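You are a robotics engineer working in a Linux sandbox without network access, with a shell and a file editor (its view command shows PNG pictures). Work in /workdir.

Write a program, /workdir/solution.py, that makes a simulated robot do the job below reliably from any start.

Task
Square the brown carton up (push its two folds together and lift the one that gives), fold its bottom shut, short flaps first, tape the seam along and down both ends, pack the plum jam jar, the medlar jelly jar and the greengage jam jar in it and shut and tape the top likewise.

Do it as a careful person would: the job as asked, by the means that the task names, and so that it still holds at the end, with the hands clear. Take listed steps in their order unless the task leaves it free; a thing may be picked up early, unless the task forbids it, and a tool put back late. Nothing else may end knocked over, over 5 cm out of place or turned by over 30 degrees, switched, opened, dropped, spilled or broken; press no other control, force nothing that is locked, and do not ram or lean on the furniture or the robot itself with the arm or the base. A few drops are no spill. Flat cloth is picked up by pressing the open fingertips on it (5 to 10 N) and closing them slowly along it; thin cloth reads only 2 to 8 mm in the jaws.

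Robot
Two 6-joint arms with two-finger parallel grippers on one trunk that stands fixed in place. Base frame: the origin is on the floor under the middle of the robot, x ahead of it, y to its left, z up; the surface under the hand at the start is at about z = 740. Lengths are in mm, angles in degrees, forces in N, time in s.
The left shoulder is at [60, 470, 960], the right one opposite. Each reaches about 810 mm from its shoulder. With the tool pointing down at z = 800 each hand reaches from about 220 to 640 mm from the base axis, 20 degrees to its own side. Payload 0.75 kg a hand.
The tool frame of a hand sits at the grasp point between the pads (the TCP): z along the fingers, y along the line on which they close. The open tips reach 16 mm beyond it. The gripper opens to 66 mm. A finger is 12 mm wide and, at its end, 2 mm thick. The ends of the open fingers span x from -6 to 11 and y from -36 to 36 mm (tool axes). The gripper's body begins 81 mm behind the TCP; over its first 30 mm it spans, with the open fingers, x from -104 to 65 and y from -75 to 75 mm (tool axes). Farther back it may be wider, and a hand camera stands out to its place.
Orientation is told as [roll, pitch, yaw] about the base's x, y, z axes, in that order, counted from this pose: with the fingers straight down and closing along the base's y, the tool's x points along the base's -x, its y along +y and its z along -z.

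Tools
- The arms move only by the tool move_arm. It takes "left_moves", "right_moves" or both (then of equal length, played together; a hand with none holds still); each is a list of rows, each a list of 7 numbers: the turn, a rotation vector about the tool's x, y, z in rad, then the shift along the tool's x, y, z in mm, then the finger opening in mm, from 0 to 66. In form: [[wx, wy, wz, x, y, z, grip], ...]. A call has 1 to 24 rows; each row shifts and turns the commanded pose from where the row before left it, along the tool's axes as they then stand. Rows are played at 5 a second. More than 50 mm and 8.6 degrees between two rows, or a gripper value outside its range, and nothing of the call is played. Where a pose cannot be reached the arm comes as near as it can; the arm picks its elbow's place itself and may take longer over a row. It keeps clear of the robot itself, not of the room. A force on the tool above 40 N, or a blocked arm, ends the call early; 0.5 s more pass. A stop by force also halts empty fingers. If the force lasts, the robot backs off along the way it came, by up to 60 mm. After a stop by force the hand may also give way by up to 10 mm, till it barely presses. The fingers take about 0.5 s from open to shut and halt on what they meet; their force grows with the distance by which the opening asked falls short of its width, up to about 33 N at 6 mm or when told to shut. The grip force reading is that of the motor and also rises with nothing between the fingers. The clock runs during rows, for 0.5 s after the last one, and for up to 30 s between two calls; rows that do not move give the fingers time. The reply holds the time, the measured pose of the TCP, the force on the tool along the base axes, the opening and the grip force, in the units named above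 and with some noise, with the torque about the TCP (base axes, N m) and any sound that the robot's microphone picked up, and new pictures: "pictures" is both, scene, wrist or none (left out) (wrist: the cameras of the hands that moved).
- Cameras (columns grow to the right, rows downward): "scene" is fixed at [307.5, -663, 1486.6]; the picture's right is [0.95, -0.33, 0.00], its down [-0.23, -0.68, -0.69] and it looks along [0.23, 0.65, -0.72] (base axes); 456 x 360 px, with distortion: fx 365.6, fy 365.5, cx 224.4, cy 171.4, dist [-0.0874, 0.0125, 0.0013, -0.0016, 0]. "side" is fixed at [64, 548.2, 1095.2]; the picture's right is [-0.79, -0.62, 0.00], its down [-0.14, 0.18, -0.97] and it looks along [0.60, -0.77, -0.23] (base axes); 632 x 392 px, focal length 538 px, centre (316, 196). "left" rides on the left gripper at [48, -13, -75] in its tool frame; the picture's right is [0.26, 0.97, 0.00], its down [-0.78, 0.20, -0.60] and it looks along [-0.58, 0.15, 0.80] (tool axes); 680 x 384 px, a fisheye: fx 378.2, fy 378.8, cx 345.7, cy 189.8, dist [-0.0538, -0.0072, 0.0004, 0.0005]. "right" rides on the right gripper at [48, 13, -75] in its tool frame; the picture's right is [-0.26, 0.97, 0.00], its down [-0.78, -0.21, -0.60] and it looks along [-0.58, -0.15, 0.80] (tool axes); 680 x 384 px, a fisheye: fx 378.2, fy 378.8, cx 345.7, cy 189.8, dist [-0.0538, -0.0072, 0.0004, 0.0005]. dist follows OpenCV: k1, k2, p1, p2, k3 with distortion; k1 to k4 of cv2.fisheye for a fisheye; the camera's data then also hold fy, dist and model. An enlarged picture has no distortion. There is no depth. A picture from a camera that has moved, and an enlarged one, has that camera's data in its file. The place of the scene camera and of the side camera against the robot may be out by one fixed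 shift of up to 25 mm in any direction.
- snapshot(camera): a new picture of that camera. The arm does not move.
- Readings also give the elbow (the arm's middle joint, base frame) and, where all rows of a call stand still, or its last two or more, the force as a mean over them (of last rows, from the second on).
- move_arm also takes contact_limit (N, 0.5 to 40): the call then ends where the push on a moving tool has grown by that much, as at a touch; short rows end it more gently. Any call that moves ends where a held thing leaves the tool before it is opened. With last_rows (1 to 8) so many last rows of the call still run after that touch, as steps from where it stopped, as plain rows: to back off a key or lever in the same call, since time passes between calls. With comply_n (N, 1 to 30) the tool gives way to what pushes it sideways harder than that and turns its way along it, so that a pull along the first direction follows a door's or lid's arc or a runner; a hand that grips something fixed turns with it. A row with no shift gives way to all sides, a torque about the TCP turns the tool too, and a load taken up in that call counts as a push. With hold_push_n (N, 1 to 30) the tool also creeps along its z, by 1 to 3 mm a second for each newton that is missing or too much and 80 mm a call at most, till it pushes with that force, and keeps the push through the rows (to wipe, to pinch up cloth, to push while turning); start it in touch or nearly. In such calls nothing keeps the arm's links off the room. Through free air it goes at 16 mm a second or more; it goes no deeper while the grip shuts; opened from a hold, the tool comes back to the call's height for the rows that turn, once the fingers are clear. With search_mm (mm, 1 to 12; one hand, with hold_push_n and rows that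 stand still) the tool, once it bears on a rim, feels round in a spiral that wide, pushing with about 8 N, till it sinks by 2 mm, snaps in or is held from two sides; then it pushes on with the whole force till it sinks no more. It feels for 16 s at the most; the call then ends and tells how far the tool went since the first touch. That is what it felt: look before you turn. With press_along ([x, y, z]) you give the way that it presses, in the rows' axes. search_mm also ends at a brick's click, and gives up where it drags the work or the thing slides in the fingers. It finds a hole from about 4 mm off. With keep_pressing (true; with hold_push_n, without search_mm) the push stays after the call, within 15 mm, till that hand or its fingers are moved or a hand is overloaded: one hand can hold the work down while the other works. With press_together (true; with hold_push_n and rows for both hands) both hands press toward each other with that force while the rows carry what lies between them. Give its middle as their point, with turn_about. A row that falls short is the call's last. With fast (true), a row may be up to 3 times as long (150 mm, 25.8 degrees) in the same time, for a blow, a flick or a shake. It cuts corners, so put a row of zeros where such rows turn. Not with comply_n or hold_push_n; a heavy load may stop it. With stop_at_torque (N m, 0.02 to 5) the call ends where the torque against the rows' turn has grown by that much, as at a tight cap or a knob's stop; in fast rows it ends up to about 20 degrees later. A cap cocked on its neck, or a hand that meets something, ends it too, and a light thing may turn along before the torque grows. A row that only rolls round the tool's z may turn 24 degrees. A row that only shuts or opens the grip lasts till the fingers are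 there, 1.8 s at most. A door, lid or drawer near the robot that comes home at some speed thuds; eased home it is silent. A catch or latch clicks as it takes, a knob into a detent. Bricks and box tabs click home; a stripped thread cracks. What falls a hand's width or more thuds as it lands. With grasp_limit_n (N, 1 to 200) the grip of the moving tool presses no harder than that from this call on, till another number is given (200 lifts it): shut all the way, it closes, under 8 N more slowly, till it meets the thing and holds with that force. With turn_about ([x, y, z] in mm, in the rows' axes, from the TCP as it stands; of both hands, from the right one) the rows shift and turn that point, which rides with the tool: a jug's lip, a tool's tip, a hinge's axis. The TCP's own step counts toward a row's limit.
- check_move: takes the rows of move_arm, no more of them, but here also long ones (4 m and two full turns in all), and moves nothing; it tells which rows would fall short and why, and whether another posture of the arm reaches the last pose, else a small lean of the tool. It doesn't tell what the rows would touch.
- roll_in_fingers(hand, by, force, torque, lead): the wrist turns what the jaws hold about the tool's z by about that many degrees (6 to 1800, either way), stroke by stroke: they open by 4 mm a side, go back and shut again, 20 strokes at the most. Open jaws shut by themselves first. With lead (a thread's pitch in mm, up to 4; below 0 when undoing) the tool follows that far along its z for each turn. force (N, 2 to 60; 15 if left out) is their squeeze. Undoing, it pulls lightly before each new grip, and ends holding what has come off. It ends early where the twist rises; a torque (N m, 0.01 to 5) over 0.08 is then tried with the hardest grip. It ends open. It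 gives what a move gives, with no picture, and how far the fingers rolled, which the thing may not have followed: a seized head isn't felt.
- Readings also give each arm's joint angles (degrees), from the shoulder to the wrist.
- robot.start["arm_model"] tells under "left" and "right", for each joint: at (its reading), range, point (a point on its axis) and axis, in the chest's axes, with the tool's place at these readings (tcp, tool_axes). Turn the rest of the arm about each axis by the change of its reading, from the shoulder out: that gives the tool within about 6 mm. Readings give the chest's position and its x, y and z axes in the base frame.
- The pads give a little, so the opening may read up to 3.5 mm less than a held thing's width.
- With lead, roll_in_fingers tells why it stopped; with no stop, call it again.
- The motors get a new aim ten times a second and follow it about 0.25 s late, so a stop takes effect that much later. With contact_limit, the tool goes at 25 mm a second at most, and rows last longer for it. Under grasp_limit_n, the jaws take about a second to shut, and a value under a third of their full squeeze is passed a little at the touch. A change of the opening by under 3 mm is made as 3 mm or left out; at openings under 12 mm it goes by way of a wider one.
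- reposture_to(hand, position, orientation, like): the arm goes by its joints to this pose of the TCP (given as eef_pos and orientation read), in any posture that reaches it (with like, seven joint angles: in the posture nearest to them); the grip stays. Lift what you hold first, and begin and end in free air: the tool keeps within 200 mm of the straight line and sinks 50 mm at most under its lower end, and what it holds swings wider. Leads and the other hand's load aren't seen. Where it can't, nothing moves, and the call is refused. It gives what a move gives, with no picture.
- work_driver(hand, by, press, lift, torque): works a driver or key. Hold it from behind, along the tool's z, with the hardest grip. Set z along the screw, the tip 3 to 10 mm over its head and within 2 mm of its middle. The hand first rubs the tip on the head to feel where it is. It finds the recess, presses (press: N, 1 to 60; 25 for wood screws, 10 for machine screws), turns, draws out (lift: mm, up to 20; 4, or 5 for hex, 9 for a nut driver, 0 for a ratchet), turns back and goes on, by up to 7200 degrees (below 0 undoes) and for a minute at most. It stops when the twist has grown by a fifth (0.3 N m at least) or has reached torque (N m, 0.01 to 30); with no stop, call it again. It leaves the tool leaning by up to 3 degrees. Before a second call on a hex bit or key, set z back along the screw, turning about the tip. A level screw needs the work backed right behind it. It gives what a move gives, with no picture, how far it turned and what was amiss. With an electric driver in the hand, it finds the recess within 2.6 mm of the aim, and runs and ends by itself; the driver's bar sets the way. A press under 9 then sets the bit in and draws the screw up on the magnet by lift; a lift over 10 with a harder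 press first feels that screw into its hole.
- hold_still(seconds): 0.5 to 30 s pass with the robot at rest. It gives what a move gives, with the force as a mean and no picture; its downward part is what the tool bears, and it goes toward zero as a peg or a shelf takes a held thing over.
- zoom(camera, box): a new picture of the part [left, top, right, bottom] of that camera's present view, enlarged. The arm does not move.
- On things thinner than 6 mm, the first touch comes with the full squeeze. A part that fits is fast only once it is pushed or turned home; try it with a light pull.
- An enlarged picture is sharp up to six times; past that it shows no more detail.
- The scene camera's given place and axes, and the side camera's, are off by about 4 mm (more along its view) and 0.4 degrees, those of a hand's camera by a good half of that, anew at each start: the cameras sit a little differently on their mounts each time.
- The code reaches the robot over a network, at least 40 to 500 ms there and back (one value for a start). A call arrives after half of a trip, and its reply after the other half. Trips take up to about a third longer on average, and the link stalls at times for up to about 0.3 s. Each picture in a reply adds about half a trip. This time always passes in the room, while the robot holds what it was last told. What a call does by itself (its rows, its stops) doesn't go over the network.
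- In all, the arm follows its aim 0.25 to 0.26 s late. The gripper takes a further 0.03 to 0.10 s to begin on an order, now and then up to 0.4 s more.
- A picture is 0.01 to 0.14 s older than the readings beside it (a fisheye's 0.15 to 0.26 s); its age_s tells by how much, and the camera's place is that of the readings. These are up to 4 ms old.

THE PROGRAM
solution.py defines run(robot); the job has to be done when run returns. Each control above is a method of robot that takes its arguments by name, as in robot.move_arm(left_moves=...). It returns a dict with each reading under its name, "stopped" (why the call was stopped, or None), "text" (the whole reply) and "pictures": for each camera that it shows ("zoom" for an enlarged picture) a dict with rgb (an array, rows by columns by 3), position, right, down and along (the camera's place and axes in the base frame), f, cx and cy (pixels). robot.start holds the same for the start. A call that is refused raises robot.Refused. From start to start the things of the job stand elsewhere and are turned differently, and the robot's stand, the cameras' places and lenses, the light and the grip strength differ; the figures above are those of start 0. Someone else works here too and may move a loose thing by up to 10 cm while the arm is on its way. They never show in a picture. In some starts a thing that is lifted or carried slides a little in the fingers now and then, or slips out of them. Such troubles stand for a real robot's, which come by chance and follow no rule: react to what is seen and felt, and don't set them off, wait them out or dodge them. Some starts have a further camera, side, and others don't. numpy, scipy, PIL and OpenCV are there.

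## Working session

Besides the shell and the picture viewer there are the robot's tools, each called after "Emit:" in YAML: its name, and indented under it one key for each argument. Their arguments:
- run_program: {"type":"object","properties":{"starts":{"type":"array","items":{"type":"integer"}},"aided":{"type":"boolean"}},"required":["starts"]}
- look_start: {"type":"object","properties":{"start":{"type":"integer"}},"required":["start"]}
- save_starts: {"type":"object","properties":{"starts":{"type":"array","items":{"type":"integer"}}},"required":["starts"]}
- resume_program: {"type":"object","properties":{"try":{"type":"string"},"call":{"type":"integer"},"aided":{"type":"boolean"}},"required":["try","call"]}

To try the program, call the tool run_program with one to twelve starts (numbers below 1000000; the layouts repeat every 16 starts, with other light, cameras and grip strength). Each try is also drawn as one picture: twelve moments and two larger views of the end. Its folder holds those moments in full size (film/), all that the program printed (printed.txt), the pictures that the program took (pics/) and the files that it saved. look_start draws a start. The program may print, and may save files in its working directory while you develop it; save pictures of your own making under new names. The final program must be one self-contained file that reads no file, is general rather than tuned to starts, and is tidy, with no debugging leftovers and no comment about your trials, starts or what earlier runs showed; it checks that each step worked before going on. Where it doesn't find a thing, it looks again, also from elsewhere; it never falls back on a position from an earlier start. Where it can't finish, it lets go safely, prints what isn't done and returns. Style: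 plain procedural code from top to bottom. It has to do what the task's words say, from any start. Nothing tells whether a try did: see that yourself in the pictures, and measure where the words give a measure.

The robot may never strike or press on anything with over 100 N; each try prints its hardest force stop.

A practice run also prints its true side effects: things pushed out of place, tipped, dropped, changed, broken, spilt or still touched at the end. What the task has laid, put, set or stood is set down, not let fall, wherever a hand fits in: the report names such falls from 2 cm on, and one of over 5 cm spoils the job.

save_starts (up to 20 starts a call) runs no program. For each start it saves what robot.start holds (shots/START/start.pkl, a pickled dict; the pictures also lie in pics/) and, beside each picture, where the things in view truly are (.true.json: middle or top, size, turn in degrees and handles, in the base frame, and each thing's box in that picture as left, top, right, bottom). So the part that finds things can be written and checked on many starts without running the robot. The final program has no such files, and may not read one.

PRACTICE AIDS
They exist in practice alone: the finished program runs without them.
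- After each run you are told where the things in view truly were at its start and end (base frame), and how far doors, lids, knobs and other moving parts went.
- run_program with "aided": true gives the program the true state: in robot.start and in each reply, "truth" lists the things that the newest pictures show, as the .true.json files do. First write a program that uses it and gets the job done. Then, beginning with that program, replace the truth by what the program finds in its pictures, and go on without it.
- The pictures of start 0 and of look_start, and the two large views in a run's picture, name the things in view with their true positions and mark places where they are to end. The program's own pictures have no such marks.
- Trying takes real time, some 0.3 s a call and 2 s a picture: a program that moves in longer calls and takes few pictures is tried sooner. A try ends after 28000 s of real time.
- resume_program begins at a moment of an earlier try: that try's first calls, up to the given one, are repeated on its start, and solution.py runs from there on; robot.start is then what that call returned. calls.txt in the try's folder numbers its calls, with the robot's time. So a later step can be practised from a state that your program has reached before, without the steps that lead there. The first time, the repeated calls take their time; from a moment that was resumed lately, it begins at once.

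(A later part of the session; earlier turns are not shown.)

```bash
cd /workdir; cat src/d_looking.py src/d_start.py src/d_up.py
```

```text
# ---------------------------------------------------------------- looking

def begin(robot):
    S.robot, S.things, S.jars, S.packed, S.maybe = robot, {}, {}, [], []
    S.box, S.doubted, S.gun_home, S.held = None, STILL, None, {h: None for h in HANDS}
    S.errors, S.load = {h: np.zeros((3, 6)) for h in HANDS}, {h: NOTHING for h in HANDS}
    S.weight, S.point = {h: 0 for h in HANDS}, {h: STILL for h in HANDS}
    S.aim, S.command, S.lead, S.trim, S.push, S.unsure = {}, {}, {}, {}, {}, {}
    take(robot.start)
    S.opening = {h: min(max(width(h), 0), 66) for h in HANDS}
    for hand in HANDS:
        start_afresh(hand)


def look(name):
    wait(.5)
    return make_view(name, S.robot.snapshot(camera=name)["pictures"][name], S.reply)


def camera_pose(hand, target, toward, elevation, distance, roll=0):
    """The pose at which a hand's camera faces a target from a level direction."""
    s = SIDE[hand]
    along = -toward * cos(elevation) - Z * sin(elevation)
    R = turn(along * roll) @ tool_axes(along, np.cross(along, Z)) @ tool_axes(vec(-.58, .15 * s, .8), vec(.26 * s, .97, 0)).T
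    return target - along * distance - R @ (vec(48, -13 * s, -75) - TCP_TO_TIP), R


def face(hand, target, bearing, elevation, distance):
    """Takes a hand to where its camera faces a target, as nearly from the given side as it can."""
    best, blocks = (-1e9, None), obstacles()
    for swing in (0, -20, 20, -45, 45):
        for rise in (0, 12, -12):
            for roll in range(0, 360, 30):
                pose = camera_pose(hand, target, heading(bearing + swing), min(elevation + rise, 88), distance, roll)
                q, room = joints_for(hand, pose, 1)
                score = -abs(swing) - abs(rise) - .1 * np.abs(q - S.aim[hand]).sum()
                if room > 8 and score > best[0] and clearance(hand, q, 66, blocks) > 25:
                    best = score, q
    if best[1] is None:
        raise Trouble("the %s hand finds no place to look from" % hand)
    travel(hand, best[1], 66)


def put_carton(box):
    S.box, S.things["carton"] = box, panels(box)


def fit_carton(views, box, doubt, flaps=None):
    """Fits a carton on the table to the views.

    doubt is in mm; flaps gives the doubt in the angles of those that may have moved.
    """
    flaps = flaps or {}

    def shaped(x):
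        angles = {**box.flaps, **{key: box.flaps.get(key, 0) + a for key, a in zip(flaps, x[7:])}}
        rise = 0 if standing(box) else WIDTH / 2 * (sin(box.square + x[6]) - sin(box.square))
        return carton(box.middle + x[:3] + Z * rise, turn(x[3:6]) @ box.axes, box.square + x[6], angles)

    def model(view, x):
        return view, brown_part(shaped(x))

    spread = vec(doubt, doubt, 2, 1, 1, doubt / 2, doubt / 3, *flaps.values())
    scales = [s for s in (32, 24, 16, 10, 6, 4, 2.5, 1.5, 1.5) if s < 1.5 * max([doubt, *flaps.values()]) + 3]
    x, _, share = fit_outline(views, model, spread, scales)
    return shaped(x), share


def survey(doubt=8, flap_doubt=6):
    """Looks at the carton with both hands and brings its model up to date. S.maybe lists shapes that it may have instead."""
    views, first = [], S.box

    def fit(shape, doubt):
        return fit_carton(views, shape, doubt, {(wall, upper_end(shape)): flap_doubt for wall in WALLS if standing(shape)})

    def sought(shape):
        yaw = azimuth(shape.axes[:, 0])
        place, found, _ = search(views, carton_marks(shape), shape.middle, 160, yaw + np.arange(-40, 41, 4), 5)
        return carton(place + Z * shape.middle[2], turn(Z * (found - yaw)) @ shape.axes, shape.square, shape.flaps)

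    for bearing, elevation, distance, enough in ((100, 55, 330, .8), (140, 62, 430, .78), (120, 72, 470, .7))[not standing(first):]:
        for hand in HANDS:
            face(hand, first.middle + Z * 40 * standing(first), SIDE[hand] * bearing, elevation, distance)
        views += [look(hand) for hand in HANDS]
        box, share = fit(first, doubt)
        for shape in (first, *S.maybe):
            if share < .9:
                box, share = max((box, share), fit(sought(shape), 14), key=lambda found: found[1])
        note("survey", share, *show(box))  #D
        if share > enough:
            S.maybe = []
            put_carton(box)
            truth("  is", (), ())  #D
            return
    raise Trouble("the carton does not look as it should")


def recheck(*hands):
    """A last look before the hands touch the carton. A doubt that a survey has since cleared is not raised again."""
    box, share = fit_carton([look(hand) for hand in hands], S.box, 6)
    off = norm(box.middle - S.box.middle) + 1.5 * norm(turn_of(box.axes @ S.box.axes.T))
    note("recheck", sys._getframe(1).f_code.co_name, share, off)  #D
    if (share < .6 or off > 11) and norm(S.box.middle - S.doubted) > 5:
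        S.doubted = S.box.middle
        raise Trouble("the carton is not where it was")


# ---------------------------------------------------------------- finding the things

# Till they are found, low things may lie anywhere, and the leaflet may stand anywhere at the back.
UNSEEN = [(vec(500, 0, TABLE), np.eye(3), vec(500, 900, 75)), (vec(760, -150, TABLE), np.eye(3), vec(250, 500, 270))]
OVERVIEW = {"left": ((430, 0), (430, 300)), "right": ((430, -170), (430, -480))}


def varied_postures(hand, target, count):
    """Joint angles, as unlike one another as can be, at which a hand's camera faces a target."""
    distance = max(380, norm(level(target - SHOULDER[hand])) - 260)
    q, room = map(np.array, zip(*[joints_for(hand, camera_pose(hand, target, heading(bearing), elevation, distance, roll), 1)
                                  for bearing in range(0, 360, 30) for elevation in (45, 60, 80) for roll in range(0, 360, 30)]))
    q = q[(room > 12) & (q[:, 4] > 25) & (np.abs(q[:, 3]) < 110)]
    q = q[clearance(hand, q, 66, obstacles()) > 35]
    chosen = [q[norm(q - S.aim[hand]).argmin()]]
    while len(chosen) < count:
        chosen.append(q[norm((q[:, None] - chosen) * vec(2, 2, 2, 1.5, 1.5, .6)).min(1).argmax()])
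    for k in range(1, count):
        chosen[k:] = sorted(chosen[k:], key=lambda c: np.abs((c - chosen[k - 1]) / PACE).max())
    return chosen


def overview(bearing):
    views = []
    for hand in HANDS:
        for x, y in OVERVIEW[hand]:
            face(hand, vec(x, y, TABLE), 180 - SIDE[hand] * bearing, 72, 420)
            views.append(look(hand))
        rest(hand)
    return views


def calibration_views(target, count):
    views = []
    for hand in HANDS:
        for q in varied_postures(hand, target, count):
            travel(hand, q, 66)
            views.append(look(hand))
        rest(hand)
    return views


def sight_flat_carton(count):
    """Calibrates both arms on the flat carton. Returns the views."""
    views = calibration_views(S.box.middle, count)
    place, yaw, _ = search(views, carton_marks(S.box), S.box.middle, 140, azimuth(S.box.axes[:, 0]) + np.arange(-30, 31, 3), 6)
    before = S.errors
    place, agreeing = calibrate(views, vec(*place[:2], yaw))
    note("calibrated", place, agreeing, *[S.errors[h][0] for h in HANDS])  #D
    if agreeing < count - 2:
        S.errors = before
        raise Trouble("the views of the flat carton do not agree")
    put_carton(flat_carton(*place))
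    return list(map(placed, views))


def slot_light(views, box):
    """How light the flat carton is where the slots between its upper flaps should be, the darker half of it."""
    slots = box.middle + np.array([(-30, s * v, 6) for v in range(60, 115, 6) for s in (1, -1)]) @ box.axes.T
    found = [sample(v.light, project(v, slots))[sample(v.clear, project(v, slots)) > .99] for v in views]
    return np.mean(np.concatenate(found))


def find_things():
    S.things = {"unseen": UNSEEN}
    views = overview((0, 30, -25)[S.tries % 3])
    place, yaw, score = search(views, carton_marks(flat_carton(0, 0, 0)), vec(400, -120, 0), 280, range(-160, 20, 3), 6)
    if score < .3:
        raise Trouble("the carton is not to be seen")
    put_carton(flat_carton(*place[:2], yaw))
    views = sight_flat_carton(6 + S.tries) + list(map(placed, views))
    put_carton(min((flat_carton(*S.box.middle[:2], azimuth(S.box.axes[:, 0]) + t) for t in (0, 180)), key=lambda box: slot_light(views, box)))
    jars = {name: search(views, jar_marks(name), vec(450, 150, 0), 330) for name in JARS}
    gun = search(views, GUN_MARKS, vec(440, -480, 0), 260, range(0, 360, 4))
    leaflet = search(views, LEAFLET_MARKS, vec(650, -150, 0), 240, range(-30, 31, 2), 5)
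    note(jars, gun, leaflet)  #D
    if min(found[2] for found in (gun, leaflet, *jars.values())) < .3:
        raise Trouble("a jar, the tape gun or the leaflet is not to be seen")
    del S.things["unseen"]
    for name, found in jars.items():
        put_jar(name, jar_at(found[0]))
    put_gun(gun_at(*gun[0][:2], gun[1]))
    W = turn(Z * leaflet[1])
    axes = W @ tool_axes(LEAFLET_SLOPE, X)
    S.things["leaflet"] = [(leaflet[0] + Z * TABLE + axes @ vec(20, 0, LEAFLET_LENGTH / 2), axes, vec(20, LEAFLET_WIDTH / 2 + 8, LEAFLET_LENGTH / 2))]
    S.back = leaflet[0][0] - LEAFLET_WIDTH / 2 * abs(W[0, 1])
    S.parking = [foot for foot in PARKING if shows(views, "other", ring(foot, 45)).mean() < -.1]


# ---------------------------------------------------------------- setting the carton up

def drag_carton(spots, place, swing):
    """Slides the lying carton to a place and turns it, under the fingertips of the hands that press on its spots."""
    box = S.box
    steps = [(level(box.middle) + (place - level(box.middle)) * t, swing * t) for t in np.linspace(0, 1, 7)]
    axes, surface, top = {}, {hand: TABLE + 12 for hand in spots}, WIDTH * sin(box.square)

    def pose(hand, tool, middle, angle, height=0):
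        return middle + turn(Z * angle) @ spots[hand] + Z * (surface[hand] + height), tool

    def all_at(step, height=0, force=0):
        return {hand: (pose(hand, axes[hand], *step, height), 30, -Z * force) for hand in spots}

    rest(OTHER[next(iter(spots))])
    for hand in spots:
        outward = unit(level(SHOULDER[hand] - box.middle))
        choices = [leaning(outward, 9, heading(camera * -SIDE[hand])) for camera in range(0, 181, 30)]
        ways = [[pose(hand, tool, *steps[0], top + 55)] + [pose(hand, tool, *step) for step in steps[::2]] for tool in choices]
        number, q = posture(hand, ways, 30, but=["carton"], spare=4)
        axes[hand] = choices[number]
        travel(hand, q, 30)
    glide(all_at(steps[0], top + 8))
    settle(*spots)
    glide(all_at(steps[0], 5), speed=5)
    surface.update(touch_down(*spots))
    force_through(*[all_at(step, 0, 8) for step in steps + steps[-1:] * 2], speed=8)
    truth("dragged")  #D
    slacken(*spots)
    glide(all_at(steps[-1], 5), all_at(steps[-1], top + 55))
    put_carton(flat_carton(*place[:2], azimuth(box.axes[:, 0]) + swing))
    S.maybe = lying_shapes()
    survey()


def lying_shapes():
    return [flat_carton(*S.box.middle[:2], azimuth(S.box.axes[:, 0]), square) for square in (90, 70, 45, 20, 2)]


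def centre_carton():
    """Brings the lying carton between the arms, with the fold that gives on the right."""
    place = vec(np.clip(S.back - 132, 350, 405), -55, 0)
    for _ in range(9):
        box, swing = S.box, wrap(-90 - azimuth(S.box.axes[:, 0]))
        off = norm((box.middle - place) * vec(1, .5, 0))
        if off < 10 and abs(swing) < 4 or box.square > 15 and off < 55 and abs(swing) < 15:
            return
        if off > 40 or abs(swing) < 4:
            drag_carton({"right": box.axes @ vec(45, 20, 0)}, place, 0)
        else:
            swing = np.clip(swing, -45, 45)
            spot = heading(90 - swing / 2)
            spot = spot * min(125, 1 / np.abs(spot @ box.axes / vec(150, 98, 1)).max())
            drag_carton({"left": spot, "right": -spot}, place, swing)
    raise Trouble("the flat carton does not slide")


def place_flat_carton():
    survey()
    centre_carton()
    sight_flat_carton(8 + S.tries)


def open_carton(tilt, force):
    """The left fingertips back one fold, while the right ones push the other and lift it till the walls have gone past square."""
    box = S.box
    along, up = unit(level(box.axes[:, 0])), unit(level(box.axes[:, 1]))
    pivot = level(wall_frame(box, "front")[0]) + along * LENGTH / 2 + Z * (TABLE + CARD)
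    lifting, first = leaning(along, tilt, along), box.square if box.square > 8 else 2
    raised = {"left": 0, "right": 0}

    def backer(gap, height=0, push=STILL):
        return goal("left", (pivot - along * (LENGTH + 1 + gap) + Z * (raised["left"] + height - 2), backing), 0, push)

    def lifter(angle, gap=0, height=0, push=STILL):
        """At first the tips' upper corners bear on the fold; later their ends lie on the wall's outer edge."""
        edge = CARD * (angle > 90 - tilt)
        spot = pivot + (along * cos(angle) + Z * sin(angle)) * WIDTH + (along * sin(angle) - Z * cos(angle)) * edge
        return goal("right", (spot + lifting[:, 0] * (6 - edge) + along * gap + Z * (raised["right"] + height), lifting), 50, push)

    def squeeze(angle, share=1.0, down=0):
        push = -(along * cos(angle / 2.4) + Z * sin(angle / 2.4)) * np.interp(angle, (20, 60), (force, 7)) * share
        return lifter(angle, 0, 0, push - Z * down) | backer(0, 0, -level(push) - Z * 5)

    def span():
        return norm(where("right")[0] - where("left")[0])

    def diagonal(angle):
        return norm(X * LENGTH + heading(angle) * WIDTH)

    def withdraw():
        slacken(*HANDS)
        glide({hand: (moved(aimed(hand), Z * 3 - along * SIDE[hand] * 20), None, STILL) for hand in HANDS}, speed=6)
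        glide({hand: (moved(aimed(hand), Z * 70), None, None) for hand in HANDS})

    ways = []
    for camera in (up, -up):
        backing = leaning(-along, 49, camera)
        ways.append([backer(30, 70)["left"][0], backer(0)["left"][0]])
    number, q = posture("left", ways, 0, but=["carton"])
    backing = ways[number][0][1]
    travel("left", q, 0)
    way = [step["right"][0] for step in (lifter(first, 25, 60), lifter(first), lifter(70), lifter(138))]
    travel("right", posture("right", [way], 50, but=["carton"], other=NOWHERE)[1], 50)
    recheck(*HANDS)
    glide(backer(8, 14) | lifter(first, 8, 14), speed=10)
    settle(*HANDS)
    glide(backer(7, 2) | lifter(first, 7, 2 * (first == 2)), speed=4)
    for hand, height in touch_down(*HANDS[:1 + (first == 2)]).items():
        raised[hand] = height - (backer(0) | lifter(first))[hand][0][0][2]
    if max(map(abs, raised.values())) > 7:
        return withdraw()
    down = 4 * (first == 2)
    glide(squeeze(first, .2, down), squeeze(first, 1, down), squeeze(first), speed=3)
    truth("squeezed")  #D
    slack = span() - diagonal(first)
    for angle in [angle for angle in (6, 10, 15, 22, 30, 40, 52, 65, 80, 92, 102, 110) if angle > first]:
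        glide(squeeze(angle), speed=5)
        correct("right", vec(7, 3, 3, 4, 6, 4), .7, along * cos(angle) + Z * sin(angle))
        behind = span() - slack - diagonal(angle)
        note(angle, "behind", behind)  #D
        angle in (15, 80, 110) and truth("opening")  #D
        if behind < -20:
            return withdraw()
        if angle == 30 and behind > 6.5:
            slacken("right")
            glide(squeeze(15), squeeze(first), squeeze(first, 0), speed=6)
            return withdraw()
    slacken("right")
    press = -Z * 9 - along * 3
    glide(lifter(114, 0, 0, press), speed=4)
    glide(lifter(122, 0, 0, press) | backer(45, 4), speed=6)
    glide(backer(170, 130))
    truth("left out")  #D
    glide(lifter(130, 0, 0, press), lifter(139, 0, 0, press * 1.2), lifter(139), speed=4)
    truth("overbent")  #D
    glide(lifter(120), lifter(105), lifter(92, 10, 5), lifter(88, 30, 5), speed=8)
    shift("right", Z * 70 + along * 20)
    put_carton(flat_carton(*(pivot - along * (LENGTH / 2 + 20))[:2], azimuth(along), 90))


def square_up():
    for tilt, force in ((39, 21), (43, 23), (36, 25), (41, 28), (45, 26)):
        if S.box.square > 84:
            return
        centre_carton()
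        open_carton(tilt, force)
        S.maybe = lying_shapes()
        survey(20)
    if S.box.square < 84:
        raise Trouble("the carton does not square up")


def upend():
    """Takes the lying carton by a short bottom flap and stands it on its top flaps."""
    box, place = S.box, work_place()
    along, up = unit(level(box.axes[:, 0])), unit(level(box.axes[:, 1]))
    swing, start = wrap(WORK_BEARING - azimuth(along)), level(box.middle)

    def grasp(pitch, height, radius, back=0):
        axes = tool_axes(up * cos(pitch) - Z * sin(pitch), -Z)
        return on_flap(hinge(box, "left", -1), 0, radius, -CARD / 2) + Z * height - axes[:, 2] * back, axes

    def motion(tip, yaw, lift):
        W = turn(Z * swing * yaw) @ turn(-along * tip)
        height = TABLE + (WIDTH / 2 + CARD) * cos(tip) + (48 + FLAP) * sin(tip) + lift
        return start + (place - start) * tip / 90 + Z * height, W

    def carrying(pose, step):
        middle, W = motion(*step)
        return middle + W @ (pose[0] - box.middle), W @ pose[1]

    steps = [(90 * min(1.3 * t, 1), t * t, 25 + 20 * min(2 * t, 1)) for t in np.linspace(0, 1, 13)] + [(90, 1, 25)]
    holds = ((42, 5, 48), (48, 8, 52), (55, 1, 53))
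    number, q = posture("left", [[moved(grasp(*hold, 50), Z * 30), grasp(*hold)] + [carrying(grasp(*hold), step) for step in steps]
                                 for hold in holds], 30, but=["carton"], other=NOWHERE)
    hold = holds[number]
    rest("right")
    travel("left", q, 30)
    recheck("left")
    go("left", moved(grasp(*hold, 36), Z * 8))
    settle("left")
    go("left", grasp(*hold), speed=8)
    settle("left")
    take_hold("left", "carton")
    middle, W = motion(90, 1, 0)
    stood = carton(middle, W @ box.axes, box.square, box.flaps)
    S.maybe = [stood]
    S.weight["left"], S.load["left"] = .7, np.r_[grasp(*hold)[1].T @ (box.middle - grasp(*hold)[0]), 70][None]
    go("left", *[carrying(grasp(*hold), step) for step in steps], speed=12, spin=4)
    settle("left")
    truth("upended")  #D
    go("left", carrying(grasp(*hold), (90, 1, -2)), speed=3)
    let_go("left", 30)
    go("left", carrying(grasp(*hold, 70), (90, 1, 0)), speed=10)
    put_carton(stood)
    S.maybe = [box]
    survey(15)
```

```bash
cd /workdir; cat src/e_box.py src/f_flaps.py src/i_job.py
```

```text
# ---------------------------------------------------------------- the standing carton

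WORK_BEARING, PACK_BEARING, PACK_PLACE = -25, 0, vec(370, 50, 0)
HALF_HEIGHT = 48 + CARD / 2


def work_place():
    """Where both arms reach the carton well, and the tape gun stays clear of the leaflet."""
    return vec(np.clip(S.back - 160, 342, 372), -100, 0)


def seam():
    """The level direction of the seam, away from the robot, and the direction to its left."""
    along = unit(level(S.box.axes[:, 0]))
    along = along * np.sign(along @ heading(WORK_BEARING))
    return along, np.cross(Z, along)


def upper_flap(side):
    return max(WALLS, key=lambda wall: wall_frame(S.box, wall)[2] @ side), upper_end(S.box)


def crease(side):
    return hinge(S.box, *upper_flap(side))


def flap_angle(side):
    return S.box.flaps.get(upper_flap(side), 0)


def set_flaps(angle, *sides):
    S.box.flaps.update({upper_flap(side): angle for side in sides})
    put_carton(S.box)


def lead_by_flap(place, bearing):
    """Takes the open carton by an upright long flap and leads it to a place."""
    box, (along, left) = S.box, seam()
    spot = on_flap(crease(-left), flap_angle(-left), 48, -CARD / 2)
    swing, start = wrap(bearing - azimuth(along)), level(box.middle)

    def pose(axes, share, height):
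        W = turn(Z * swing * share)
        return start + (place - start) * share + W @ (spot - start) + Z * height, W @ axes

    choices = [tool_axes(-Z, camera) for camera in (along, -along)]
    number, q = posture("right", [[pose(axes, 0, 60)] + [pose(axes, t, 0) for t in (0, .5, 1)] for axes in choices], 36, but=["carton"])
    axes = choices[number]
    travel("right", q, 36)
    recheck("right")
    go("right", pose(axes, 0, 30))
    settle("right")
    go("right", pose(axes, 0, 0), speed=10)
    take_hold("right", "carton")
    go("right", *[pose(axes, t, 5) for t in np.linspace(0, 1, 7)], speed=10, spin=3)
    settle("right")
    go("right", pose(axes, 1, 0))
    let_go("right", 36)
    go("right", pose(axes, 1, 60))
    put_carton(carton(place + Z * box.middle[2], turn(Z * swing) @ box.axes, box.square, box.flaps))
    survey()


def carry_box(place, bearing, overturn=False):
    """Takes the carton between both hands' fingertips and slides it to a place, or turns it over on the way."""
    box, (along, left) = S.box, seam()
    swing, first = wrap(bearing - azimuth(along)), 0 if overturn else 180
    start, landed = box.middle + along * 20 - Z * 16 * cos(first), place + Z * (TABLE + HALF_HEIGHT if overturn else box.middle[2])
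    end = landed + Z * 16 - heading(bearing) * 20 * cos(first)

    def pose(hand, middle, roll, yaw, slant, gap=0):
        W, lean = turn(Z * yaw), 10 * cos(roll)
        out, up = W @ left * SIDE[hand], W @ turn(left * (roll + slant)) @ Z
        return middle + out * (WIDTH / 2 + CARD + 1 + gap), tool_axes(-out * cos(lean) - up * sin(lean), up)

    def way(sense):
        steps = [(start + (end - start) * t, sense * (first + (180 - first) * t), swing * t) for t in np.linspace(0, 1, 13)]
        return steps[:1] + [(level(p) + Z * 912, *angles) for p, *angles in steps] + [(end + Z * 8, *steps[-1][1:])] if overturn else steps

    slants, senses = (0, 18, -18), (1, -1)
    for sense in senses:
        try:
            chosen = {h: posture(h, [[pose(h, *step, slant) for step in way(sense)] for slant in slants], but=["carton"], other=NOWHERE)
                      for h in HANDS}
            break
        except Trouble:
            if sense == senses[-1]:
                raise
    steps = way(sense)

    def both(step, gap=0, force=0):
        return {h: (pose(h, *step, slants[chosen[h][0]], gap), 66, -turn(Z * step[2]) @ left * SIDE[h] * force) for h in HANDS}

    for hand in HANDS:
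        travel(hand, joints_for(hand, both(steps[0], 30)[hand][0], flip_of(chosen[hand][1]))[0], 66)
    recheck(*HANDS)
    carried_box = carton(landed, turn(Z * swing) @ turn(left * (180 - first)) @ box.axes, box.square, box.flaps)
    S.maybe = [carried_box]
    glide(both(steps[0], 6))
    settle(*HANDS)
    glide(both(steps[0], 0, 1), both(steps[0], 0, 10), speed=3)
    for step in steps[1:]:
        glide(both(step, 0, 10), speed=10, spin=4)
        for hand in HANDS:
            correct(hand, 2, .6)
    last = steps[-1][1:]
    glide(both((end - Z * 2, *last), 0, 10), speed=3)
    truth("carried")  #D
    slacken(*HANDS)
    glide(both((end, *last)), both((end + Z * 5, *last), 30), speed=6)
    put_carton(carried_box)
    S.maybe = [box]
    survey()


def stand_at(place, bearing, end):
    """Sees to it that the carton stands at a place with its top (end 1) or its bottom (end -1) up."""
    for _ in range(5):
        tube = max(S.box.flaps.values(), default=0) < 35
        if not standing(S.box) and tube:
            square_up()
            upend()
        elif not standing(S.box):
            break
        elif upper_end(S.box) != end:
            carry_box(place, bearing, True)
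        elif norm(level(S.box.middle - place)) < 15 and abs(wrap(bearing - azimuth(seam()[0]))) < 7:
            return
        else:
            (lead_by_flap if tube else carry_box)(place, bearing)
    raise Trouble("the carton does not stand as it should")


# ---------------------------------------------------------------- folding the flaps

def short_pusher(hand, angle, above=2, height=0):
    """The waypoint at which a fingertip bears on a short flap: the right's on the far one, the left's on the near one.

    The fingers are apart at first, so that the pad grips the card and the walls cannot skew away.
    """
    along, left = seam()
    line = crease(-SIDE[hand] * along)
    out, opening = line[2], np.interp(angle, (63, 84), (30, 0))
    axes = leaning(out, 40, np.cross(out, Z)) if hand == "left" else leaning(turn(Z * -15) @ out, 28, np.cross(Z, out))
    aside, inward = 4 - 40 * out @ left, -axes[:, 1] * np.sign(axes[:, 1] @ out)
    return goal(hand, (on_flap(line, angle, 54 - angle / 14, above) + left * aside + inward * opening / 2 + Z * height, axes), opening)


def fold_short_flaps():
    """Pushes both short flaps over at once, so that the carton stays where it is, and creases them."""
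    def both(*step):
        return short_pusher("left", *step) | short_pusher("right", *step)

    for hand in HANDS:
        way = [short_pusher(hand, *step)[hand][0] for step in ((0, 14, 50), (0,), (105,))]
        travel(hand, posture(hand, [way], 30, but=["carton"])[1], 30)
    recheck(*HANDS)
    glide(both(0, 12, 25))
    settle(*HANDS)
    glide(both(0, 10))
    force_through(*map(both, np.linspace(0, 105, 11)), both(105), speed=6)
    truth("short held")  #D
    slacken("right")
    force_through(both(88), both(88))
    glide(short_pusher("right", 88, 2, 75), speed=10)


def holder(tilt, s, height):
    """The right hand's pose in the gap between the short flaps, leaning toward the far one by tilt."""
    along, left = seam()
    axes = turn(left * tilt) @ leaning(-left, 15 - .7 * tilt, left)
    return S.box.middle + along * s - left * 22 + Z * (44.5 + height), axes


def wedge_short_flaps():
    """The back of a right finger lays the far flap down again. Spread between both edges, the fingers keep both down."""
    along, left = seam()
    set_flaps(92, -along)
    set_flaps(60, along)
    way = [holder(26, -5, 100), holder(26, -5, -12), holder(0, 0, -12)]
    travel("right", posture("right", [way], 30, but=["carton"])[1], 28)
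    go("right", holder(26, -5, 22))
    settle("right")
    for tilt, height, opening in ((26, 5, 28), (26, -4, 28), (26, -12, 28), (20, -12, 37), (13, -12, 45), (6, -12, 49), (0, -12, 53)):
        force_through(goal("right", holder(tilt, -5 * (tilt > 10), height), opening, along * tilt / 12) | goal("left"), speed=4, spin=3)
    grip("right", min(width("right") + 3, 53))
    slacken("left")
    glide(short_pusher("left", 88, 12), speed=10)
    shift("left", Z * 45 - along * 45, speed=10)
    truth("wedged")  #D
    set_flaps(90, along, -along)


def fold_long_flaps(wedged):
    """The left hand folds the left flap and backs that wall with its other finger, while the right one folds the right flap."""
    along, left = seam()

    def fork(angle, above, axes):
        return on_flap(crease(left), angle, 46, above) + unit(left - Z) * 33, axes

    def pusher(angle, above):
        return on_flap(crease(-left), angle, 54, above), leaning(-left, 42, left)

    choices = [leaning(left, 45, camera) for camera in (along, -along)]
    ways = [[moved(fork(0, 30, axes), Z * 20), fork(0, 0, axes), fork(90, 0, axes)] for axes in choices]
    number, q = posture("left", ways, but=["carton"])
    travel("left", q, 66)
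    go("left", fork(0, 15, choices[number]))
    settle("left")
    force_through(*[goal("left", fork(min(angle, 90), 1, choices[number])) for angle in range(0, 111, 10)], speed=6)
    truth("left long")  #D
    set_flaps(90, left)
    if wedged:
        slacken("right")
        grip("right", 36)
        go("right", holder(0, 0, 85))
    travel("right", posture("right", [[moved(pusher(0, 35), Z * 20), pusher(0, 0), pusher(90, 0)]], 0, but=["carton"])[1], 0)
    go("right", pusher(0, 15))
    settle("right")
    force_through(*[goal("right", pusher(min(angle, 90), 1.5)) | goal("left") for angle in range(0, 111, 10)], speed=6)
    truth("right long")  #D
    slacken(*HANDS)
    glide({hand: (moved(aimed(hand), Z * 60 + left * SIDE[hand] * 45), None, None) for hand in HANDS})
    set_flaps(50, left, -left)
    set_flaps(88, along, -along)


def flap_shapes():
    """The carton as it may be after folding some of its upper flaps."""
    along, left = seam()
    keys = [upper_flap(side) for side in (along, -along, left, -left)]
    return [carton(S.box.middle, S.box.axes, S.box.square, {**S.box.flaps, **dict(zip(keys, angles))})
            for angles in ((88, 88, 50, 50), (88, 88, 50, 0), (88, 88, 0, 50), (62, 62, 0, 0), (0, 0, 0, 0))]


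def shut_flaps(end):
    stand_at(work_place(), WORK_BEARING, end)
    along, left = seam()
    S.maybe, wedged = flap_shapes(), max(flap_angle(left), flap_angle(-left)) < 30
    if wedged:
        fold_short_flaps()
        wedge_short_flaps()
    fold_long_flaps(wedged)
    survey(8, 12)
    if min(flap_angle(left), flap_angle(-left)) < 35 or min(flap_angle(along), flap_angle(-along)) < 70:
        raise Trouble("the flaps are not folded")


# ---------------------------------------------------------------- the job

def raise_hand(hand):
    p, R = aimed(hand)
    for way in (Z * 60 - R[:, 2] * 30, Z * 60, -R[:, 2] * 40):
        try:
            return glide(goal(hand, push=STILL), goal(hand, (p + way, R)), speed=10)
        except Trouble:
            pass


def back_off():
    """Takes the hands off the work, puts back what they hold and brings the arms to rest."""
    slacken(*HANDS)
    glide({hand: (None, None, STILL) for hand in HANDS})
    for hand in HANDS:
        thing = S.held[hand]
        if thing == "jar" and not S.weight[hand]:
            put_jar(S.taken[0], jar_at(where(hand)[0]))
        if thing == "tape gun" and not S.weight[hand]:
            put_gun(S.gun)
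        if thing == "carton" or not S.weight[hand]:
            let_go(hand, max(S.opening[hand], min(width(hand) + 20, 66)))
        raise_hand(hand)
    for hand in HANDS:
        if S.held[hand] == "jar":
            set_jar_down(hand, S.jars[S.taken[0]], S.taken[1])
        if S.held[hand] == "tape gun":
            rest("left")
            return_gun()
        rest(hand)


def attempt(step):
    """Does a step. Where it goes wrong, backs off, looks at the carton anew and tries again. Tells whether it is done."""
    for S.tries in range(8):
        try:
            if S.tries:
                back_off()
            if S.tries and step is not find_things:
                survey(12, 12)
            step()
            return True
        except (Trouble, S.robot.Refused) as trouble:
            print("Trouble: %s." % trouble)
            note("TROUBLE", step.__name__, str(trouble), "t", str(S.reply["time_s"]))  #D
    return False


STEPS = (("find the things", find_things), ("move the jars aside", park_jars), ("lay the carton ready", place_flat_carton),
         ("square it up", square_up), ("stand it bottom up", lambda: stand_at(work_place(), WORK_BEARING, -1)),
         ("fold its bottom shut", lambda: shut_flaps(-1)), ("tape its bottom", tape_seam), ("pack the jars", pack_jars),
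         ("fold its top shut", lambda: shut_flaps(1)), ("tape its top", tape_seam))


def run(robot):
    begin(robot)
    done = 0
    done = resumed()  #D
    while done < len(STEPS) and attempt(STEPS[done][1]):
        done += 1
        checkpoint(done)  #D
    print("Not done: %s." % ", ".join(words for words, _ in STEPS[done:]) if STEPS[done:] else "The carton is packed and taped.")
    try:
        back_off() if STEPS[done:] else rest(*HANDS)
    except (Trouble, robot.Refused) as trouble:
        print("The arms stay where they are: %s." % trouble)
```

```bash
cd /workdir; cat src/g_jars.py src/h_tape.py
```

```text
# ---------------------------------------------------------------- the jars

PARKING = [vec(x, y, TABLE) for x, y in ((590, 400), (500, 400), (545, 315), (500, 490), (590, 490), (630, 310), (410, 480))]
HANDOVER = [vec(x, y, TABLE) for x, y in ((440, 60), (360, 100), (520, 60), (330, 20), (450, 150), (520, 170))]

# A jar's place in the carton (along the seam, to its left), the hand camera's bearing from the seam and the tool's lean.
SLOTS = ((-20, 38, 290, 15), (27, 0, 120, 10), (-20, -38, 70, 20))

# How the tool may lean from the axis of a jar that stands, and of one that has tipped over.
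LEANS = {True: (15, 25, 35, 45, 55), False: (55, 45, 65, 80, 95, 110, 125, 135)}


def jar_at(place, yaw=None):
    """The pose of the foot of a jar that stands at a place, or lies there with its lid toward yaw."""
    if yaw is None:
        return level(place) + Z * TABLE, np.eye(3)
    return level(place) + Z * (TABLE + JAR_RADIUS) - heading(yaw) * JAR_HEIGHT / 2, tool_axes(heading(yaw), Z)


def jar_middle(jar):
    return jar[0] + jar[1] @ Z * JAR_HEIGHT / 2


def upright(jar):
    return bool(jar[1][2, 2] > .5)


def put_jar(name, jar):
    S.jars[name], S.things[name] = jar, [(jar_middle(jar), jar[1], vec(JAR_RADIUS, JAR_RADIUS, JAR_HEIGHT / 2))]


def find_jar(views, name, lying):
    """The jar's pose, if the views show it standing or lying as asked near where it was."""
    marks, yaws = (lying_jar_marks(name), range(0, 360, 15)) if lying else (jar_marks(name), [0])
    place, yaw, score = search(views, marks, jar_middle(S.jars[name]), 130 + 40 * len(views), yaws, 3)

    def jar(x):
        return jar_at(place + vec(*x[:2], 0), yaw + x[2] if lying else None)

    x, _, share = fit_outline(views, lambda view, x: (view, solids(jar(x), JAR_PARTS)), vec(8, 8, 12), (16, 10, 6, 4, 2.5, 1.5))
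    note(name, jar_middle(jar(x)), lying and yaw + x[2], score, share)  #D
    return jar(x) if score > .5 and share > (.85 if lying else .7) else None


def lid_way(hand, jar):
    """The direction of a lying jar's lid. Of its two ends, only that is chequered."""
    middle, (up, across, axis) = jar_middle(jar), jar[1].T
    near = axis * np.sign(axis @ (SHOULDER[hand] - middle))
    face(hand, middle, azimuth(near), 48, 270)
    view = look(hand)
    disc = np.vstack([ring(STILL, radius, 2 * radius) for radius in (5, 10, 15)]) @ np.array([up, across, axis])
    light = sample(view.light, project(view, middle + near * JAR_HEIGHT / 2 + disc))
    note("   checks", np.abs(np.diff(light)).mean())  #D
    return near if np.abs(np.diff(light)).mean() > .05 else -near


def locate_jar(hand, name, bearings=(None, 180, 120, 240)):
    """Finds a jar anew, from where the hand stands or else from farther off. Tells whether it is about where it was."""
    views, before = [], S.jars[name]
    for bearing in bearings:
        if bearing:
            face(hand, jar_middle(before), bearing, 68, 380)
        views.append(look(hand))
        jar = find_jar(views, name, False) or (len(views) > upright(before) and find_jar(views, name, True))
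        if jar:
            same = norm(jar_middle(jar) - jar_middle(before)) < 25 and abs(jar[1][:, 2] @ before[1][:, 2]) > .9
            put_jar(name, jar)
            if not upright(jar):
                lid = before[1][:, 2] if same else lid_way(hand, jar)
                put_jar(name, jar_at(jar_middle(jar), azimuth(jar[1][:, 2] * (jar[1][:, 2] @ lid))))
            return same and not bearing
    raise Trouble("the %s is not to be seen" % name)


def jar_pose(jar, spin, lean):
    """The pose that holds a jar by its lid, or by its body where the tool leans far from its axis toward the camera."""
    axes = jar[1] @ turn(Z * spin)
    return jar[0] + axes @ (Z * 52 - vec(7, 0, 17) * ramp(lean, 20, 45)), axes @ turn(Y * lean) @ tool_axes(-Z, X)


def over(pose, height, aside=0):
    """A pose raised without moving the fingers sideways, and drawn aside so that the camera sees the place."""
    x, y, z = pose[1].T
    return moved(pose, unit(Z - y * y[2]) * height + (unit(level(x)) - 2 * level(z)) * aside)


def jar_posture(hand, name, jar, lean, height, aside, opening):
    """The spin about a jar's axis at which a hand comes down best on it, and its joint angles at a height over it."""
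    poses = {spin: jar_pose(jar, spin, lean) for spin in range(0, 360, 15)}
    spins = [spin for spin, pose in poses.items() if block_gap(carried(hand_balls(hand, 66), pose), FIXED) > 4]
    ways = [[over(poses[spin], *step) for step in ((height, aside), (height,), (-3,))] for spin in spins]
    number, q = posture(hand, ways, opening, but=[name], least=2, spare=6)
    return spins[number], q


def plan_pick(hand, name, leans):
    jar = S.jars[name]
    return first_that_works(lambda lean: jar_posture(hand, name, jar, lean, 70, 30, 66), leans or LEANS[upright(jar)])


def pick_jar(hand, name, leans=None):
    """Takes a jar and lifts it off the table, at the first of the leans that the arm can. Returns that."""
    for _ in range(3):
        lean, (spin, q) = plan_pick(hand, name, leans)
        travel(hand, q, 66)
        settle(hand)
        stayed = locate_jar(hand, name)
        pose = jar_pose(S.jars[name], spin, lean)
        if stayed and min(joints_for(hand, over(pose, z), flip_of(q))[1] for z in (0, 45)) > 3:
            break
    else:
        raise Trouble("the %s does not stay in reach" % name)
    go(hand, over(pose, 45), over(pose, 22))
    settle(hand)
    go(hand, pose, speed=8)
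    settle(hand)
    if norm(lag(hand)) > 7:
        raise Trouble("the fingers do not go down round the %s" % name)
    take_hold(hand, "jar")
    del S.things[name]
    foot, axes = S.jars[name]
    S.taken, S.weight[hand] = (name, spin, lean), 1.5
    S.load[hand] = np.array([[*(foot + axes @ Z * z - pose[0]) @ pose[1], 28] for z in (24, 40)])
    go(hand, moved(pose, Z * 25), speed=8)
    return lean


def set_jar_down(hand, jar, spin):
    name, _, lean = S.taken
    pose = jar_pose(jar, spin, lean)
    travel(hand, posture(hand, [[moved(pose, Z * 25), pose]], 48)[1], pace=.6)
    settle(hand)
    go(hand, moved(pose, -Z * 3), speed=4)
    let_go(hand, 66)
    put_jar(name, jar)
    go(hand, over(pose, 50))


def move_jar(hand, name, spots):
    """Takes a jar to a free spot. One that cannot be stood up from its hold is laid there with its lid toward the left arm."""
    rest(OTHER[hand])
    lean = pick_jar(hand, name)
    others = [block for blocks in S.things.values() for block in blocks]
    spots = [foot for foot in spots if block_gap(np.r_[foot + Z * 30, JAR_RADIUS][None], others) > 28]
    places = [jar_at(foot, None if lean < 70 else azimuth(SHOULDER["left"] - foot) + swing) for swing in (0, 60, -60) for foot in spots]
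    jar, (spin, _) = first_that_works(lambda jar: jar_posture(hand, name, jar, lean, 25, 0, 48), places)
    set_jar_down(hand, jar, spin)


def park_jars():
    """Stands the jars that are not yet packed aside, where the left hand reaches them."""
    def distance(name):
        return norm(level(S.jars[name][0] - SHOULDER["left"]))

    def parked(name):
        x, y, _ = S.jars[name][0]
        return upright(S.jars[name]) and y > 295 and x + y > 780 and distance(name) < 610

    loose = [name for name in JARS if name not in S.packed]
    for name in loose * bool(S.tries):
        locate_jar("left", name, (180, 120, 240))
    for _ in range(12):
        astray = sorted((name for name in loose if not parked(name)), key=distance)
        if not astray:
            return rest(*HANDS)
        choices = [(hand, name) for hand in HANDS for name in astray if hand == "right" or distance(name) < 720]
        hand, name = first_that_works(lambda choice: plan_pick(*choice, None), choices)[0]
        move_jar(hand, name, S.parking if hand == "left" else HANDOVER)
    raise Trouble("the jars do not stay aside")


def pack_jar(name, slot):
    along, left = seam()
    s, w, bearing, lean = slot
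    floor = level(S.box.middle) + Z * (TABLE + 2 * CARD)
    pose = jar_pose((floor + along * s + left * w, np.eye(3)), azimuth(along) + bearing, lean)
    inward = (floor - pose[0]) * vec(.3, .3, 0)
    pick_jar("left", name, [lean])
    back = turn(np.cross(Z, unit(level(SHOULDER["left"] - floor))) * 10)
    way = [(pose[0] + inward + Z * 178, back @ pose[1]), moved(pose, inward + Z * 95), moved(pose, Z * 72), pose]
    travel("left", posture("left", [way], 48, but=["carton"])[1], pace=.6)
    settle("left")
    recheck("right")
    go("left", *way[1:3], speed=10)
    settle("left")
    go("left", moved(pose, Z * 10), speed=6)
    settle("left")
    go("left", moved(pose, -Z * 2), speed=3)
    truth("in", ("scene",), ["left"])  #D
    let_go("left", 58)
    S.packed.append(name)
    go("left", *way[2::-1], speed=12)


def look_for_packed_jars():
    """Lists the jars whose lids show in the carton from above."""
    views = []
    for bearing in (60, 150):
        face("left", S.box.middle, bearing, 85, 330)
        views.append(look("left"))
        found = {name: search(views, jar_marks(name, 2 * CARD)[:3], S.box.middle, 110, step=3) for name in JARS}
        note("inside", found)  #D
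        seen = [name for name, (place, _, score) in found.items()
                if score > .3 and (np.abs((place - level(S.box.middle)) @ S.box.axes) < vec(LENGTH / 2, 50, WIDTH / 2)).all()]
        if set(seen) >= set(S.packed):
            break
    S.packed = seen
    for name in seen:
        S.things.pop(name, None)


def pack_jars():
    stand_at(PACK_PLACE, PACK_BEARING, 1)
    if S.tries:
        look_for_packed_jars()
    park_jars()
    face("right", S.box.middle, -100, 45, 470)
    for name, slot in zip(JARS, SLOTS):
        if name not in S.packed:
            pack_jar(name, slot)
    look_for_packed_jars()
    if len(S.packed) < len(JARS):
        raise Trouble("not all jars are in the carton")
    survey(8, 10)


# ---------------------------------------------------------------- the tape gun

GUN_WEIGHT, ROLLER = 4.7, 12.0
GUN_BALLS = np.array([(-104 + u, 57 + v, 0, 40) for u in (-20, 20) for v in (-20, 20)] + [
    (0, 5, 14, 20), (0, 5, -12, 20), (-35, 20, 0, 28), (-150, 0, -18, 14)] + [(u, 32, 0, 19) for u in (-180, -215, -250, -280)], float)

# Taken from above, the gun droops in the fingers till its handle's tail rests under the gripper's body.
# In the gun's frame: the fingertips as they take it and as they hold it, and the point that it turns about.
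GUN_TAKEN, GUN_HELD, GUN_PIVOT, DROOP = vec(-181, 32, -25), vec(-180, 33, -23), vec(-189, 32, -12), 45
GUN_AXES = tool_axes(X * sin(DROOP) - Z * cos(DROOP), X).T
GUN_SWINGS = (0, -3, 3, -6, 6, -9, 9, -12, 12)  # Turns that may keep the wrist off its limit.
SQUINT = vec(2, 2, 3.5, 1, 1.5, 0)  # So much of the seat that the camera sees at first is put down to its mount.


def gun_at(x, y, yaw):
    """The pose of the gun as it lies with its middle at a place."""
    return vec(x, y, TABLE + 30) - turn(Z * yaw) @ GUN_MIDDLE, turn(Z * yaw)


def put_gun(pose):
    S.gun, S.things["gun"] = pose, [(gun_middle(pose), pose[1], vec(154, 63, 29))]


def twist_of(axes, push):
    """How a press with the roller and the gun's own weight turn it in the soft pads, in tool axes."""
    torque = np.cross(axes @ S.point["right"], -push) + np.cross(axes @ S.load["right"][:, :3].mean(0), -Z * GUN_WEIGHT)
    twist = 18 * torque @ axes[:, 2] / 1000
    return turn(vec(0, .8 * max(twist - 4, 0), twist))


def held_gun(x, twist):
    """The gun's pose in tool axes, if it is shifted and turned by x from its usual seat and twisted."""
    axes = twist @ turn(x[3:]) @ GUN_AXES
    return GUN_AXES @ (GUN_PIVOT - GUN_HELD) + x[:3] - axes @ GUN_PIVOT, axes


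def seat_gun(x):
    S.seat, (roller, axes) = x, held_gun(x, np.eye(3))
    S.point["right"], S.load["right"], S.weight["right"] = roller, carried(GUN_BALLS, (roller, axes)), GUN_WEIGHT


def see_gun():
    """Finds in the right hand's own picture how the gun sits in its fingers."""
    view = look("right")
    view.clear[:] = 1
    p, R = where("right")
    twist = twist_of(R, S.push["right"])

    def model(view, x):
        roller, axes = held_gun(x, twist)
        return view, solids((p + R @ roller, R @ axes), GUN_PARTS)

    x, _, share = fit_outline([view], model, vec(4, 2, 4, 5, 5, 8), (24, 16, 10, 6, 4, 2.5, 1.5, 1.5))
    note("   seat", x, share)  #D
    if share < .45:
        raise Trouble("the tape gun does not sit in the fingers as it should")
    seat_gun(x - S.squint)


def roller_at(s, height, pitch, press=0, down=0):
    """The right hand's waypoint for the roller at s along the seam and at a height over the flaps.

    pitch is how steeply the gun points down; the roller presses along the seam and downward.
    """
    along, left = seam()
    nose, push = along * cos(pitch) - Z * sin(pitch), along * press - Z * down
    gun = np.column_stack([nose, np.cross(nose, left), -left])
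    roller, axes = held_gun(S.seat, twist_of(gun @ GUN_AXES.T, push))
    R = gun @ axes.T
    return goal("right", (S.box.middle + along * s + Z * (HALF_HEIGHT + height) - R @ roller, R), None, push)


def roll(*steps, pressing=None, times=1):
    """Rolls along steps of roller_at; then trims the orders, except in the direction of pressing."""
    glide(*[roller_at(*step) for step in steps], speed=4, spin=2.5)
    for _ in range(times if pressing is not None else 0):
        if correct("right", 2.5, .6, pressing) > 1.5 and times > 1:
            glide(goal("right"), goal("right"))
    note(steps[-1], "lag", np.round(np.array([seam()[0], Z, -seam()[1]]) @ lag("right")))  #D
    roller_truth()  #D


def fit_gun(views, place, yaw):
    def model(view, x):
        return view, solids(gun_at(*vec(*place[:2], yaw) + x), GUN_PARTS + [GUN_HUB])

    x, _, share = fit_outline(views, model, vec(8, 8, 3), (16, 10, 6, 4, 2.5, 1.5))
    note("gun", vec(*place[:2], yaw) + x, x, share, D.last.get("red tape gun", {}).get("centre"), D.last.get("red tape gun", {}).get("yaw"))  #D
    return gun_at(*vec(*place[:2], yaw) + x), share


def gun_middle(pose):
    return pose[0] + pose[1] @ GUN_MIDDLE


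def locate_gun():
    views, thought = [], gun_middle(S.gun)
    for bearing, distance, reach in ((150, 320, 130), (200, 420, 200), (110, 480, 300)):
        face("right", thought, bearing, 72, distance)
        views.append(look("right"))
        place, yaw, score = search(views, GUN_MARKS, thought, reach, range(0, 360, 4))
        pose, share = fit_gun(views, place, yaw)
        if score > .3 and share > .6:
            if S.gun_home is None or norm(gun_middle(pose) - thought) > 40:
                S.gun_home = pose
            put_gun(pose)
            return
    raise Trouble("the tape gun is not to be seen")


def gun_grasp(swing):
    return S.gun[0] + S.gun[1] @ GUN_TAKEN, S.gun[1] @ tool_axes(-Z, heading(swing))


def fetch_gun():
    locate_gun()
    swing, (_, q) = first_that_works(
        lambda swing: posture("right", [[moved(gun_grasp(swing), Z * 90), gun_grasp(swing)]], 44, but=["gun"], spare=4), GUN_SWINGS)
    travel("right", q, 44)
    seen, share = fit_gun([look("right")], gun_middle(S.gun), azimuth(S.gun[1][:, 0]))
    if (share < .6 or norm(gun_middle(seen) - gun_middle(S.gun)) > 12) and S.tries < 2:
        raise Trouble("the tape gun is not where it was")
    pose = gun_grasp(swing)
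    go("right", moved(pose, Z * 55))
    settle("right")
    go("right", pose, speed=10)
    settle("right")
    take_hold("right", "tape gun")
    del S.things["gun"]
    S.weight["right"], S.load["right"] = GUN_WEIGHT / 2, NOWHERE
    go("right", moved(pose, Z * 200), speed=8)
    S.squint = np.zeros(6)
    seat_gun(S.squint)
    see_gun()
    S.squint = np.clip(S.seat, -SQUINT, SQUINT)
    seat_gun(S.seat - S.squint)


def return_gun():
    """Sets the gun's nose down first and lowers its handle."""
    middle = gun_middle(S.gun_home)

    def pose(swing, droop, height=0):
        axes, edge = turn(Z * swing) @ S.gun_home[1], vec(8, 0, -28)
        return (middle + axes @ (edge - GUN_MIDDLE + Z * height) + turn(axes[:, 1] * droop) @ axes @ (GUN_HELD - edge),
                axes @ tool_axes(-Z, X))

    swing, (_, q) = first_that_works(
        lambda swing: posture("right", [[pose(swing, DROOP, 50), pose(swing, 20), pose(swing, 0)]], 18, spare=4), GUN_SWINGS)
    travel("right", q, pace=.6)
    settle("right")
    go("right", pose(swing, DROOP), speed=8)
    S.weight["right"] = GUN_WEIGHT / 2
    go("right", pose(swing, 30), pose(swing, 15), speed=8)
    S.weight["right"] = 0
    go("right", pose(swing, 0, -1), speed=8)
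    settle("right")
    let_go("right", 44)
    shift("right", Z * 100)
    axes = turn(Z * swing) @ S.gun_home[1]
    put_gun((middle - axes @ GUN_MIDDLE, axes))


def lift_left():
    slacken("left")
    p, R = aimed("left")
    glide(goal("left", (p + Z * 8, R), None, STILL), goal("left", (p + Z * 50 - R[:, 2] * 25, R)))


def hold_long_flaps():
    """The left fingertips press both long flaps shut near the robot's end of the seam."""
    along, left = seam()
    spot = S.box.middle + Z * HALF_HEIGHT - along * 55
    choices = [leaning(-along, 35, camera) for camera in (along, -along)]
    number, q = posture("left", [[(spot + Z * z, axes) for z in (80, 0)] for axes in choices], but=["carton"])
    travel("left", q, 46)
    recheck("left")
    go("left", (spot + Z * 48, choices[number]))
    settle("left")
    glide(*[goal("left", (spot + Z * z, choices[number]), opening, -Z * push)
            for z, opening, push in ((22, 46, 10), (10, 34, 14), (1, 24, 17))], speed=4)
    settle("left", most=5)
    truth("held")  #D
    set_flaps(90, left, -left)


def hold_carton():
    """The left fingertips press the carton on the table, beside the seam."""
    along, left = seam()
    pose = S.box.middle + Z * HALF_HEIGHT + along * 30 + left * 50, leaning(Y, 40, -Y)
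    travel("left", posture("left", [[moved(pose, Z * 60), pose]], 0, but=["carton"])[1], 0)
    go("left", moved(pose, Z * 8))
    glide(goal("left", pose, None, -Z * 16), speed=3)


def lay_tape():
    """Rolls up the far wall, along the seam and down the near wall, and tips the gun to cut."""
    along, left = seam()
    wall = LENGTH / 2 + CARD + ROLLER
    way = [(135, 0, 90), (wall, -45, 90), (wall, 12, 90), (20, 12, 85), (-60, 12, 60), (-wall, 12, 30), (-wall, -48, 32), (-wall - 8, -48, 70)]
    travel("right", posture("right", [[roller_at(*step)["right"][0] for step in way]], 18, but=["carton"])[1], pace=.6)
    see_gun()
    hold_long_flaps()
    roll((wall + 9, -45, 90), pressing=STILL, times=2)
    roll((wall, -45, 90, -1), (wall, -45, 90, -5), pressing=along, times=2)
    roll((wall, -25, 90, -5, -1), pressing=along)
    roll((wall, -6, 90, -3, -1.5), pressing=along)
    slacken("right")
    roll((113, 3, 90, -2.5, -1.5), (106, 10, 90, -2.5, -1.5), (101, 13, 90, -2.5, -1), (92, 13, 90, -2))
    roll((84, ROLLER, 90, -1.5, 4), pressing=Z)
    see_gun()
    roll((8, ROLLER, 89, -1.5, 4), pressing=Z)
    lift_left()
    hold_carton()
    roll((-40, ROLLER, 65, -1.5, 3), pressing=Z)
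    see_gun()
    roll((-80, ROLLER, 48, -1.5, 3), pressing=Z)
    slacken("right")
    roll((-96, 13, 40, -2.5), (-112, 12, 30, -2.5), (-120, 4, 25, -1, 1), (-120, -12, 25, 0, 1))
    see_gun()
    roll((-wall, -12, 25, 5), pressing=along, times=2)
    see_gun()
    roll((-wall, -14, 25, 6), pressing=along, times=2)
    for height, pitch in ((-22, 25), (-34, 26), (-48, 29)):
        roll((-wall, height, pitch, 5.5, 1), pressing=along)
        see_gun()
    roll(*[(-wall - max(0, 24.5 * sin(pitch) - 11.5 * cos(pitch) - ROLLER), -48, pitch, 3) for pitch in (40, 52, 60, 70)])
    slacken("right")
    roll((-150, -48, 70), (-150, 30, 60))
    lift_left()


def tape_shows(hand, points, bearings, elevation):
    """Whether the carton is warmer in colour at all the points than to both sides of them."""
    left, taped = seam()[1], np.zeros(len(points), bool)
    for bearing in bearings:
        face(hand, points.mean(0), bearing, elevation, 250)
        view = look(hand)
        uv = project(view, points + vec(-42, -10, 10, 42)[:, None, None] * left)
        warmth, clear = sample(view.warmth, uv), sample(view.clear, uv).min(0) > .99
        contrast = warmth[1:3].min(0) - warmth[::3].max(0)
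        note("tape", np.round(contrast * 100 * clear))  #D
        taped |= clear & (contrast > .12)
        if taped.all():
            return True
    return False


def is_taped():
    along, left = seam()
    top, down = S.box.middle + Z * HALF_HEIGHT, row(-Z * 10, -Z * 38, 8)
    bearing, end = azimuth(along), along * (LENGTH / 2 + CARD)
    rest("right")
    near = tape_shows("left", top - end + down, bearing + vec(150, 175), 40)
    middle = tape_shows("left", top + row(-along * 90, along * 90, 13), bearing + vec(160, 115), 75)
    rest("left")
    return near and middle and tape_shows("right", top + end + down, bearing + vec(-40, -15), 50)


def tape_seam():
    for _ in range(3):
        stand_at(work_place(), WORK_BEARING, upper_end(S.box))
        fetch_gun()
        lay_tape()
        return_gun()
        survey()
        if is_taped():
            return
    raise Trouble("the tape does not cover the seam and both ends")
```

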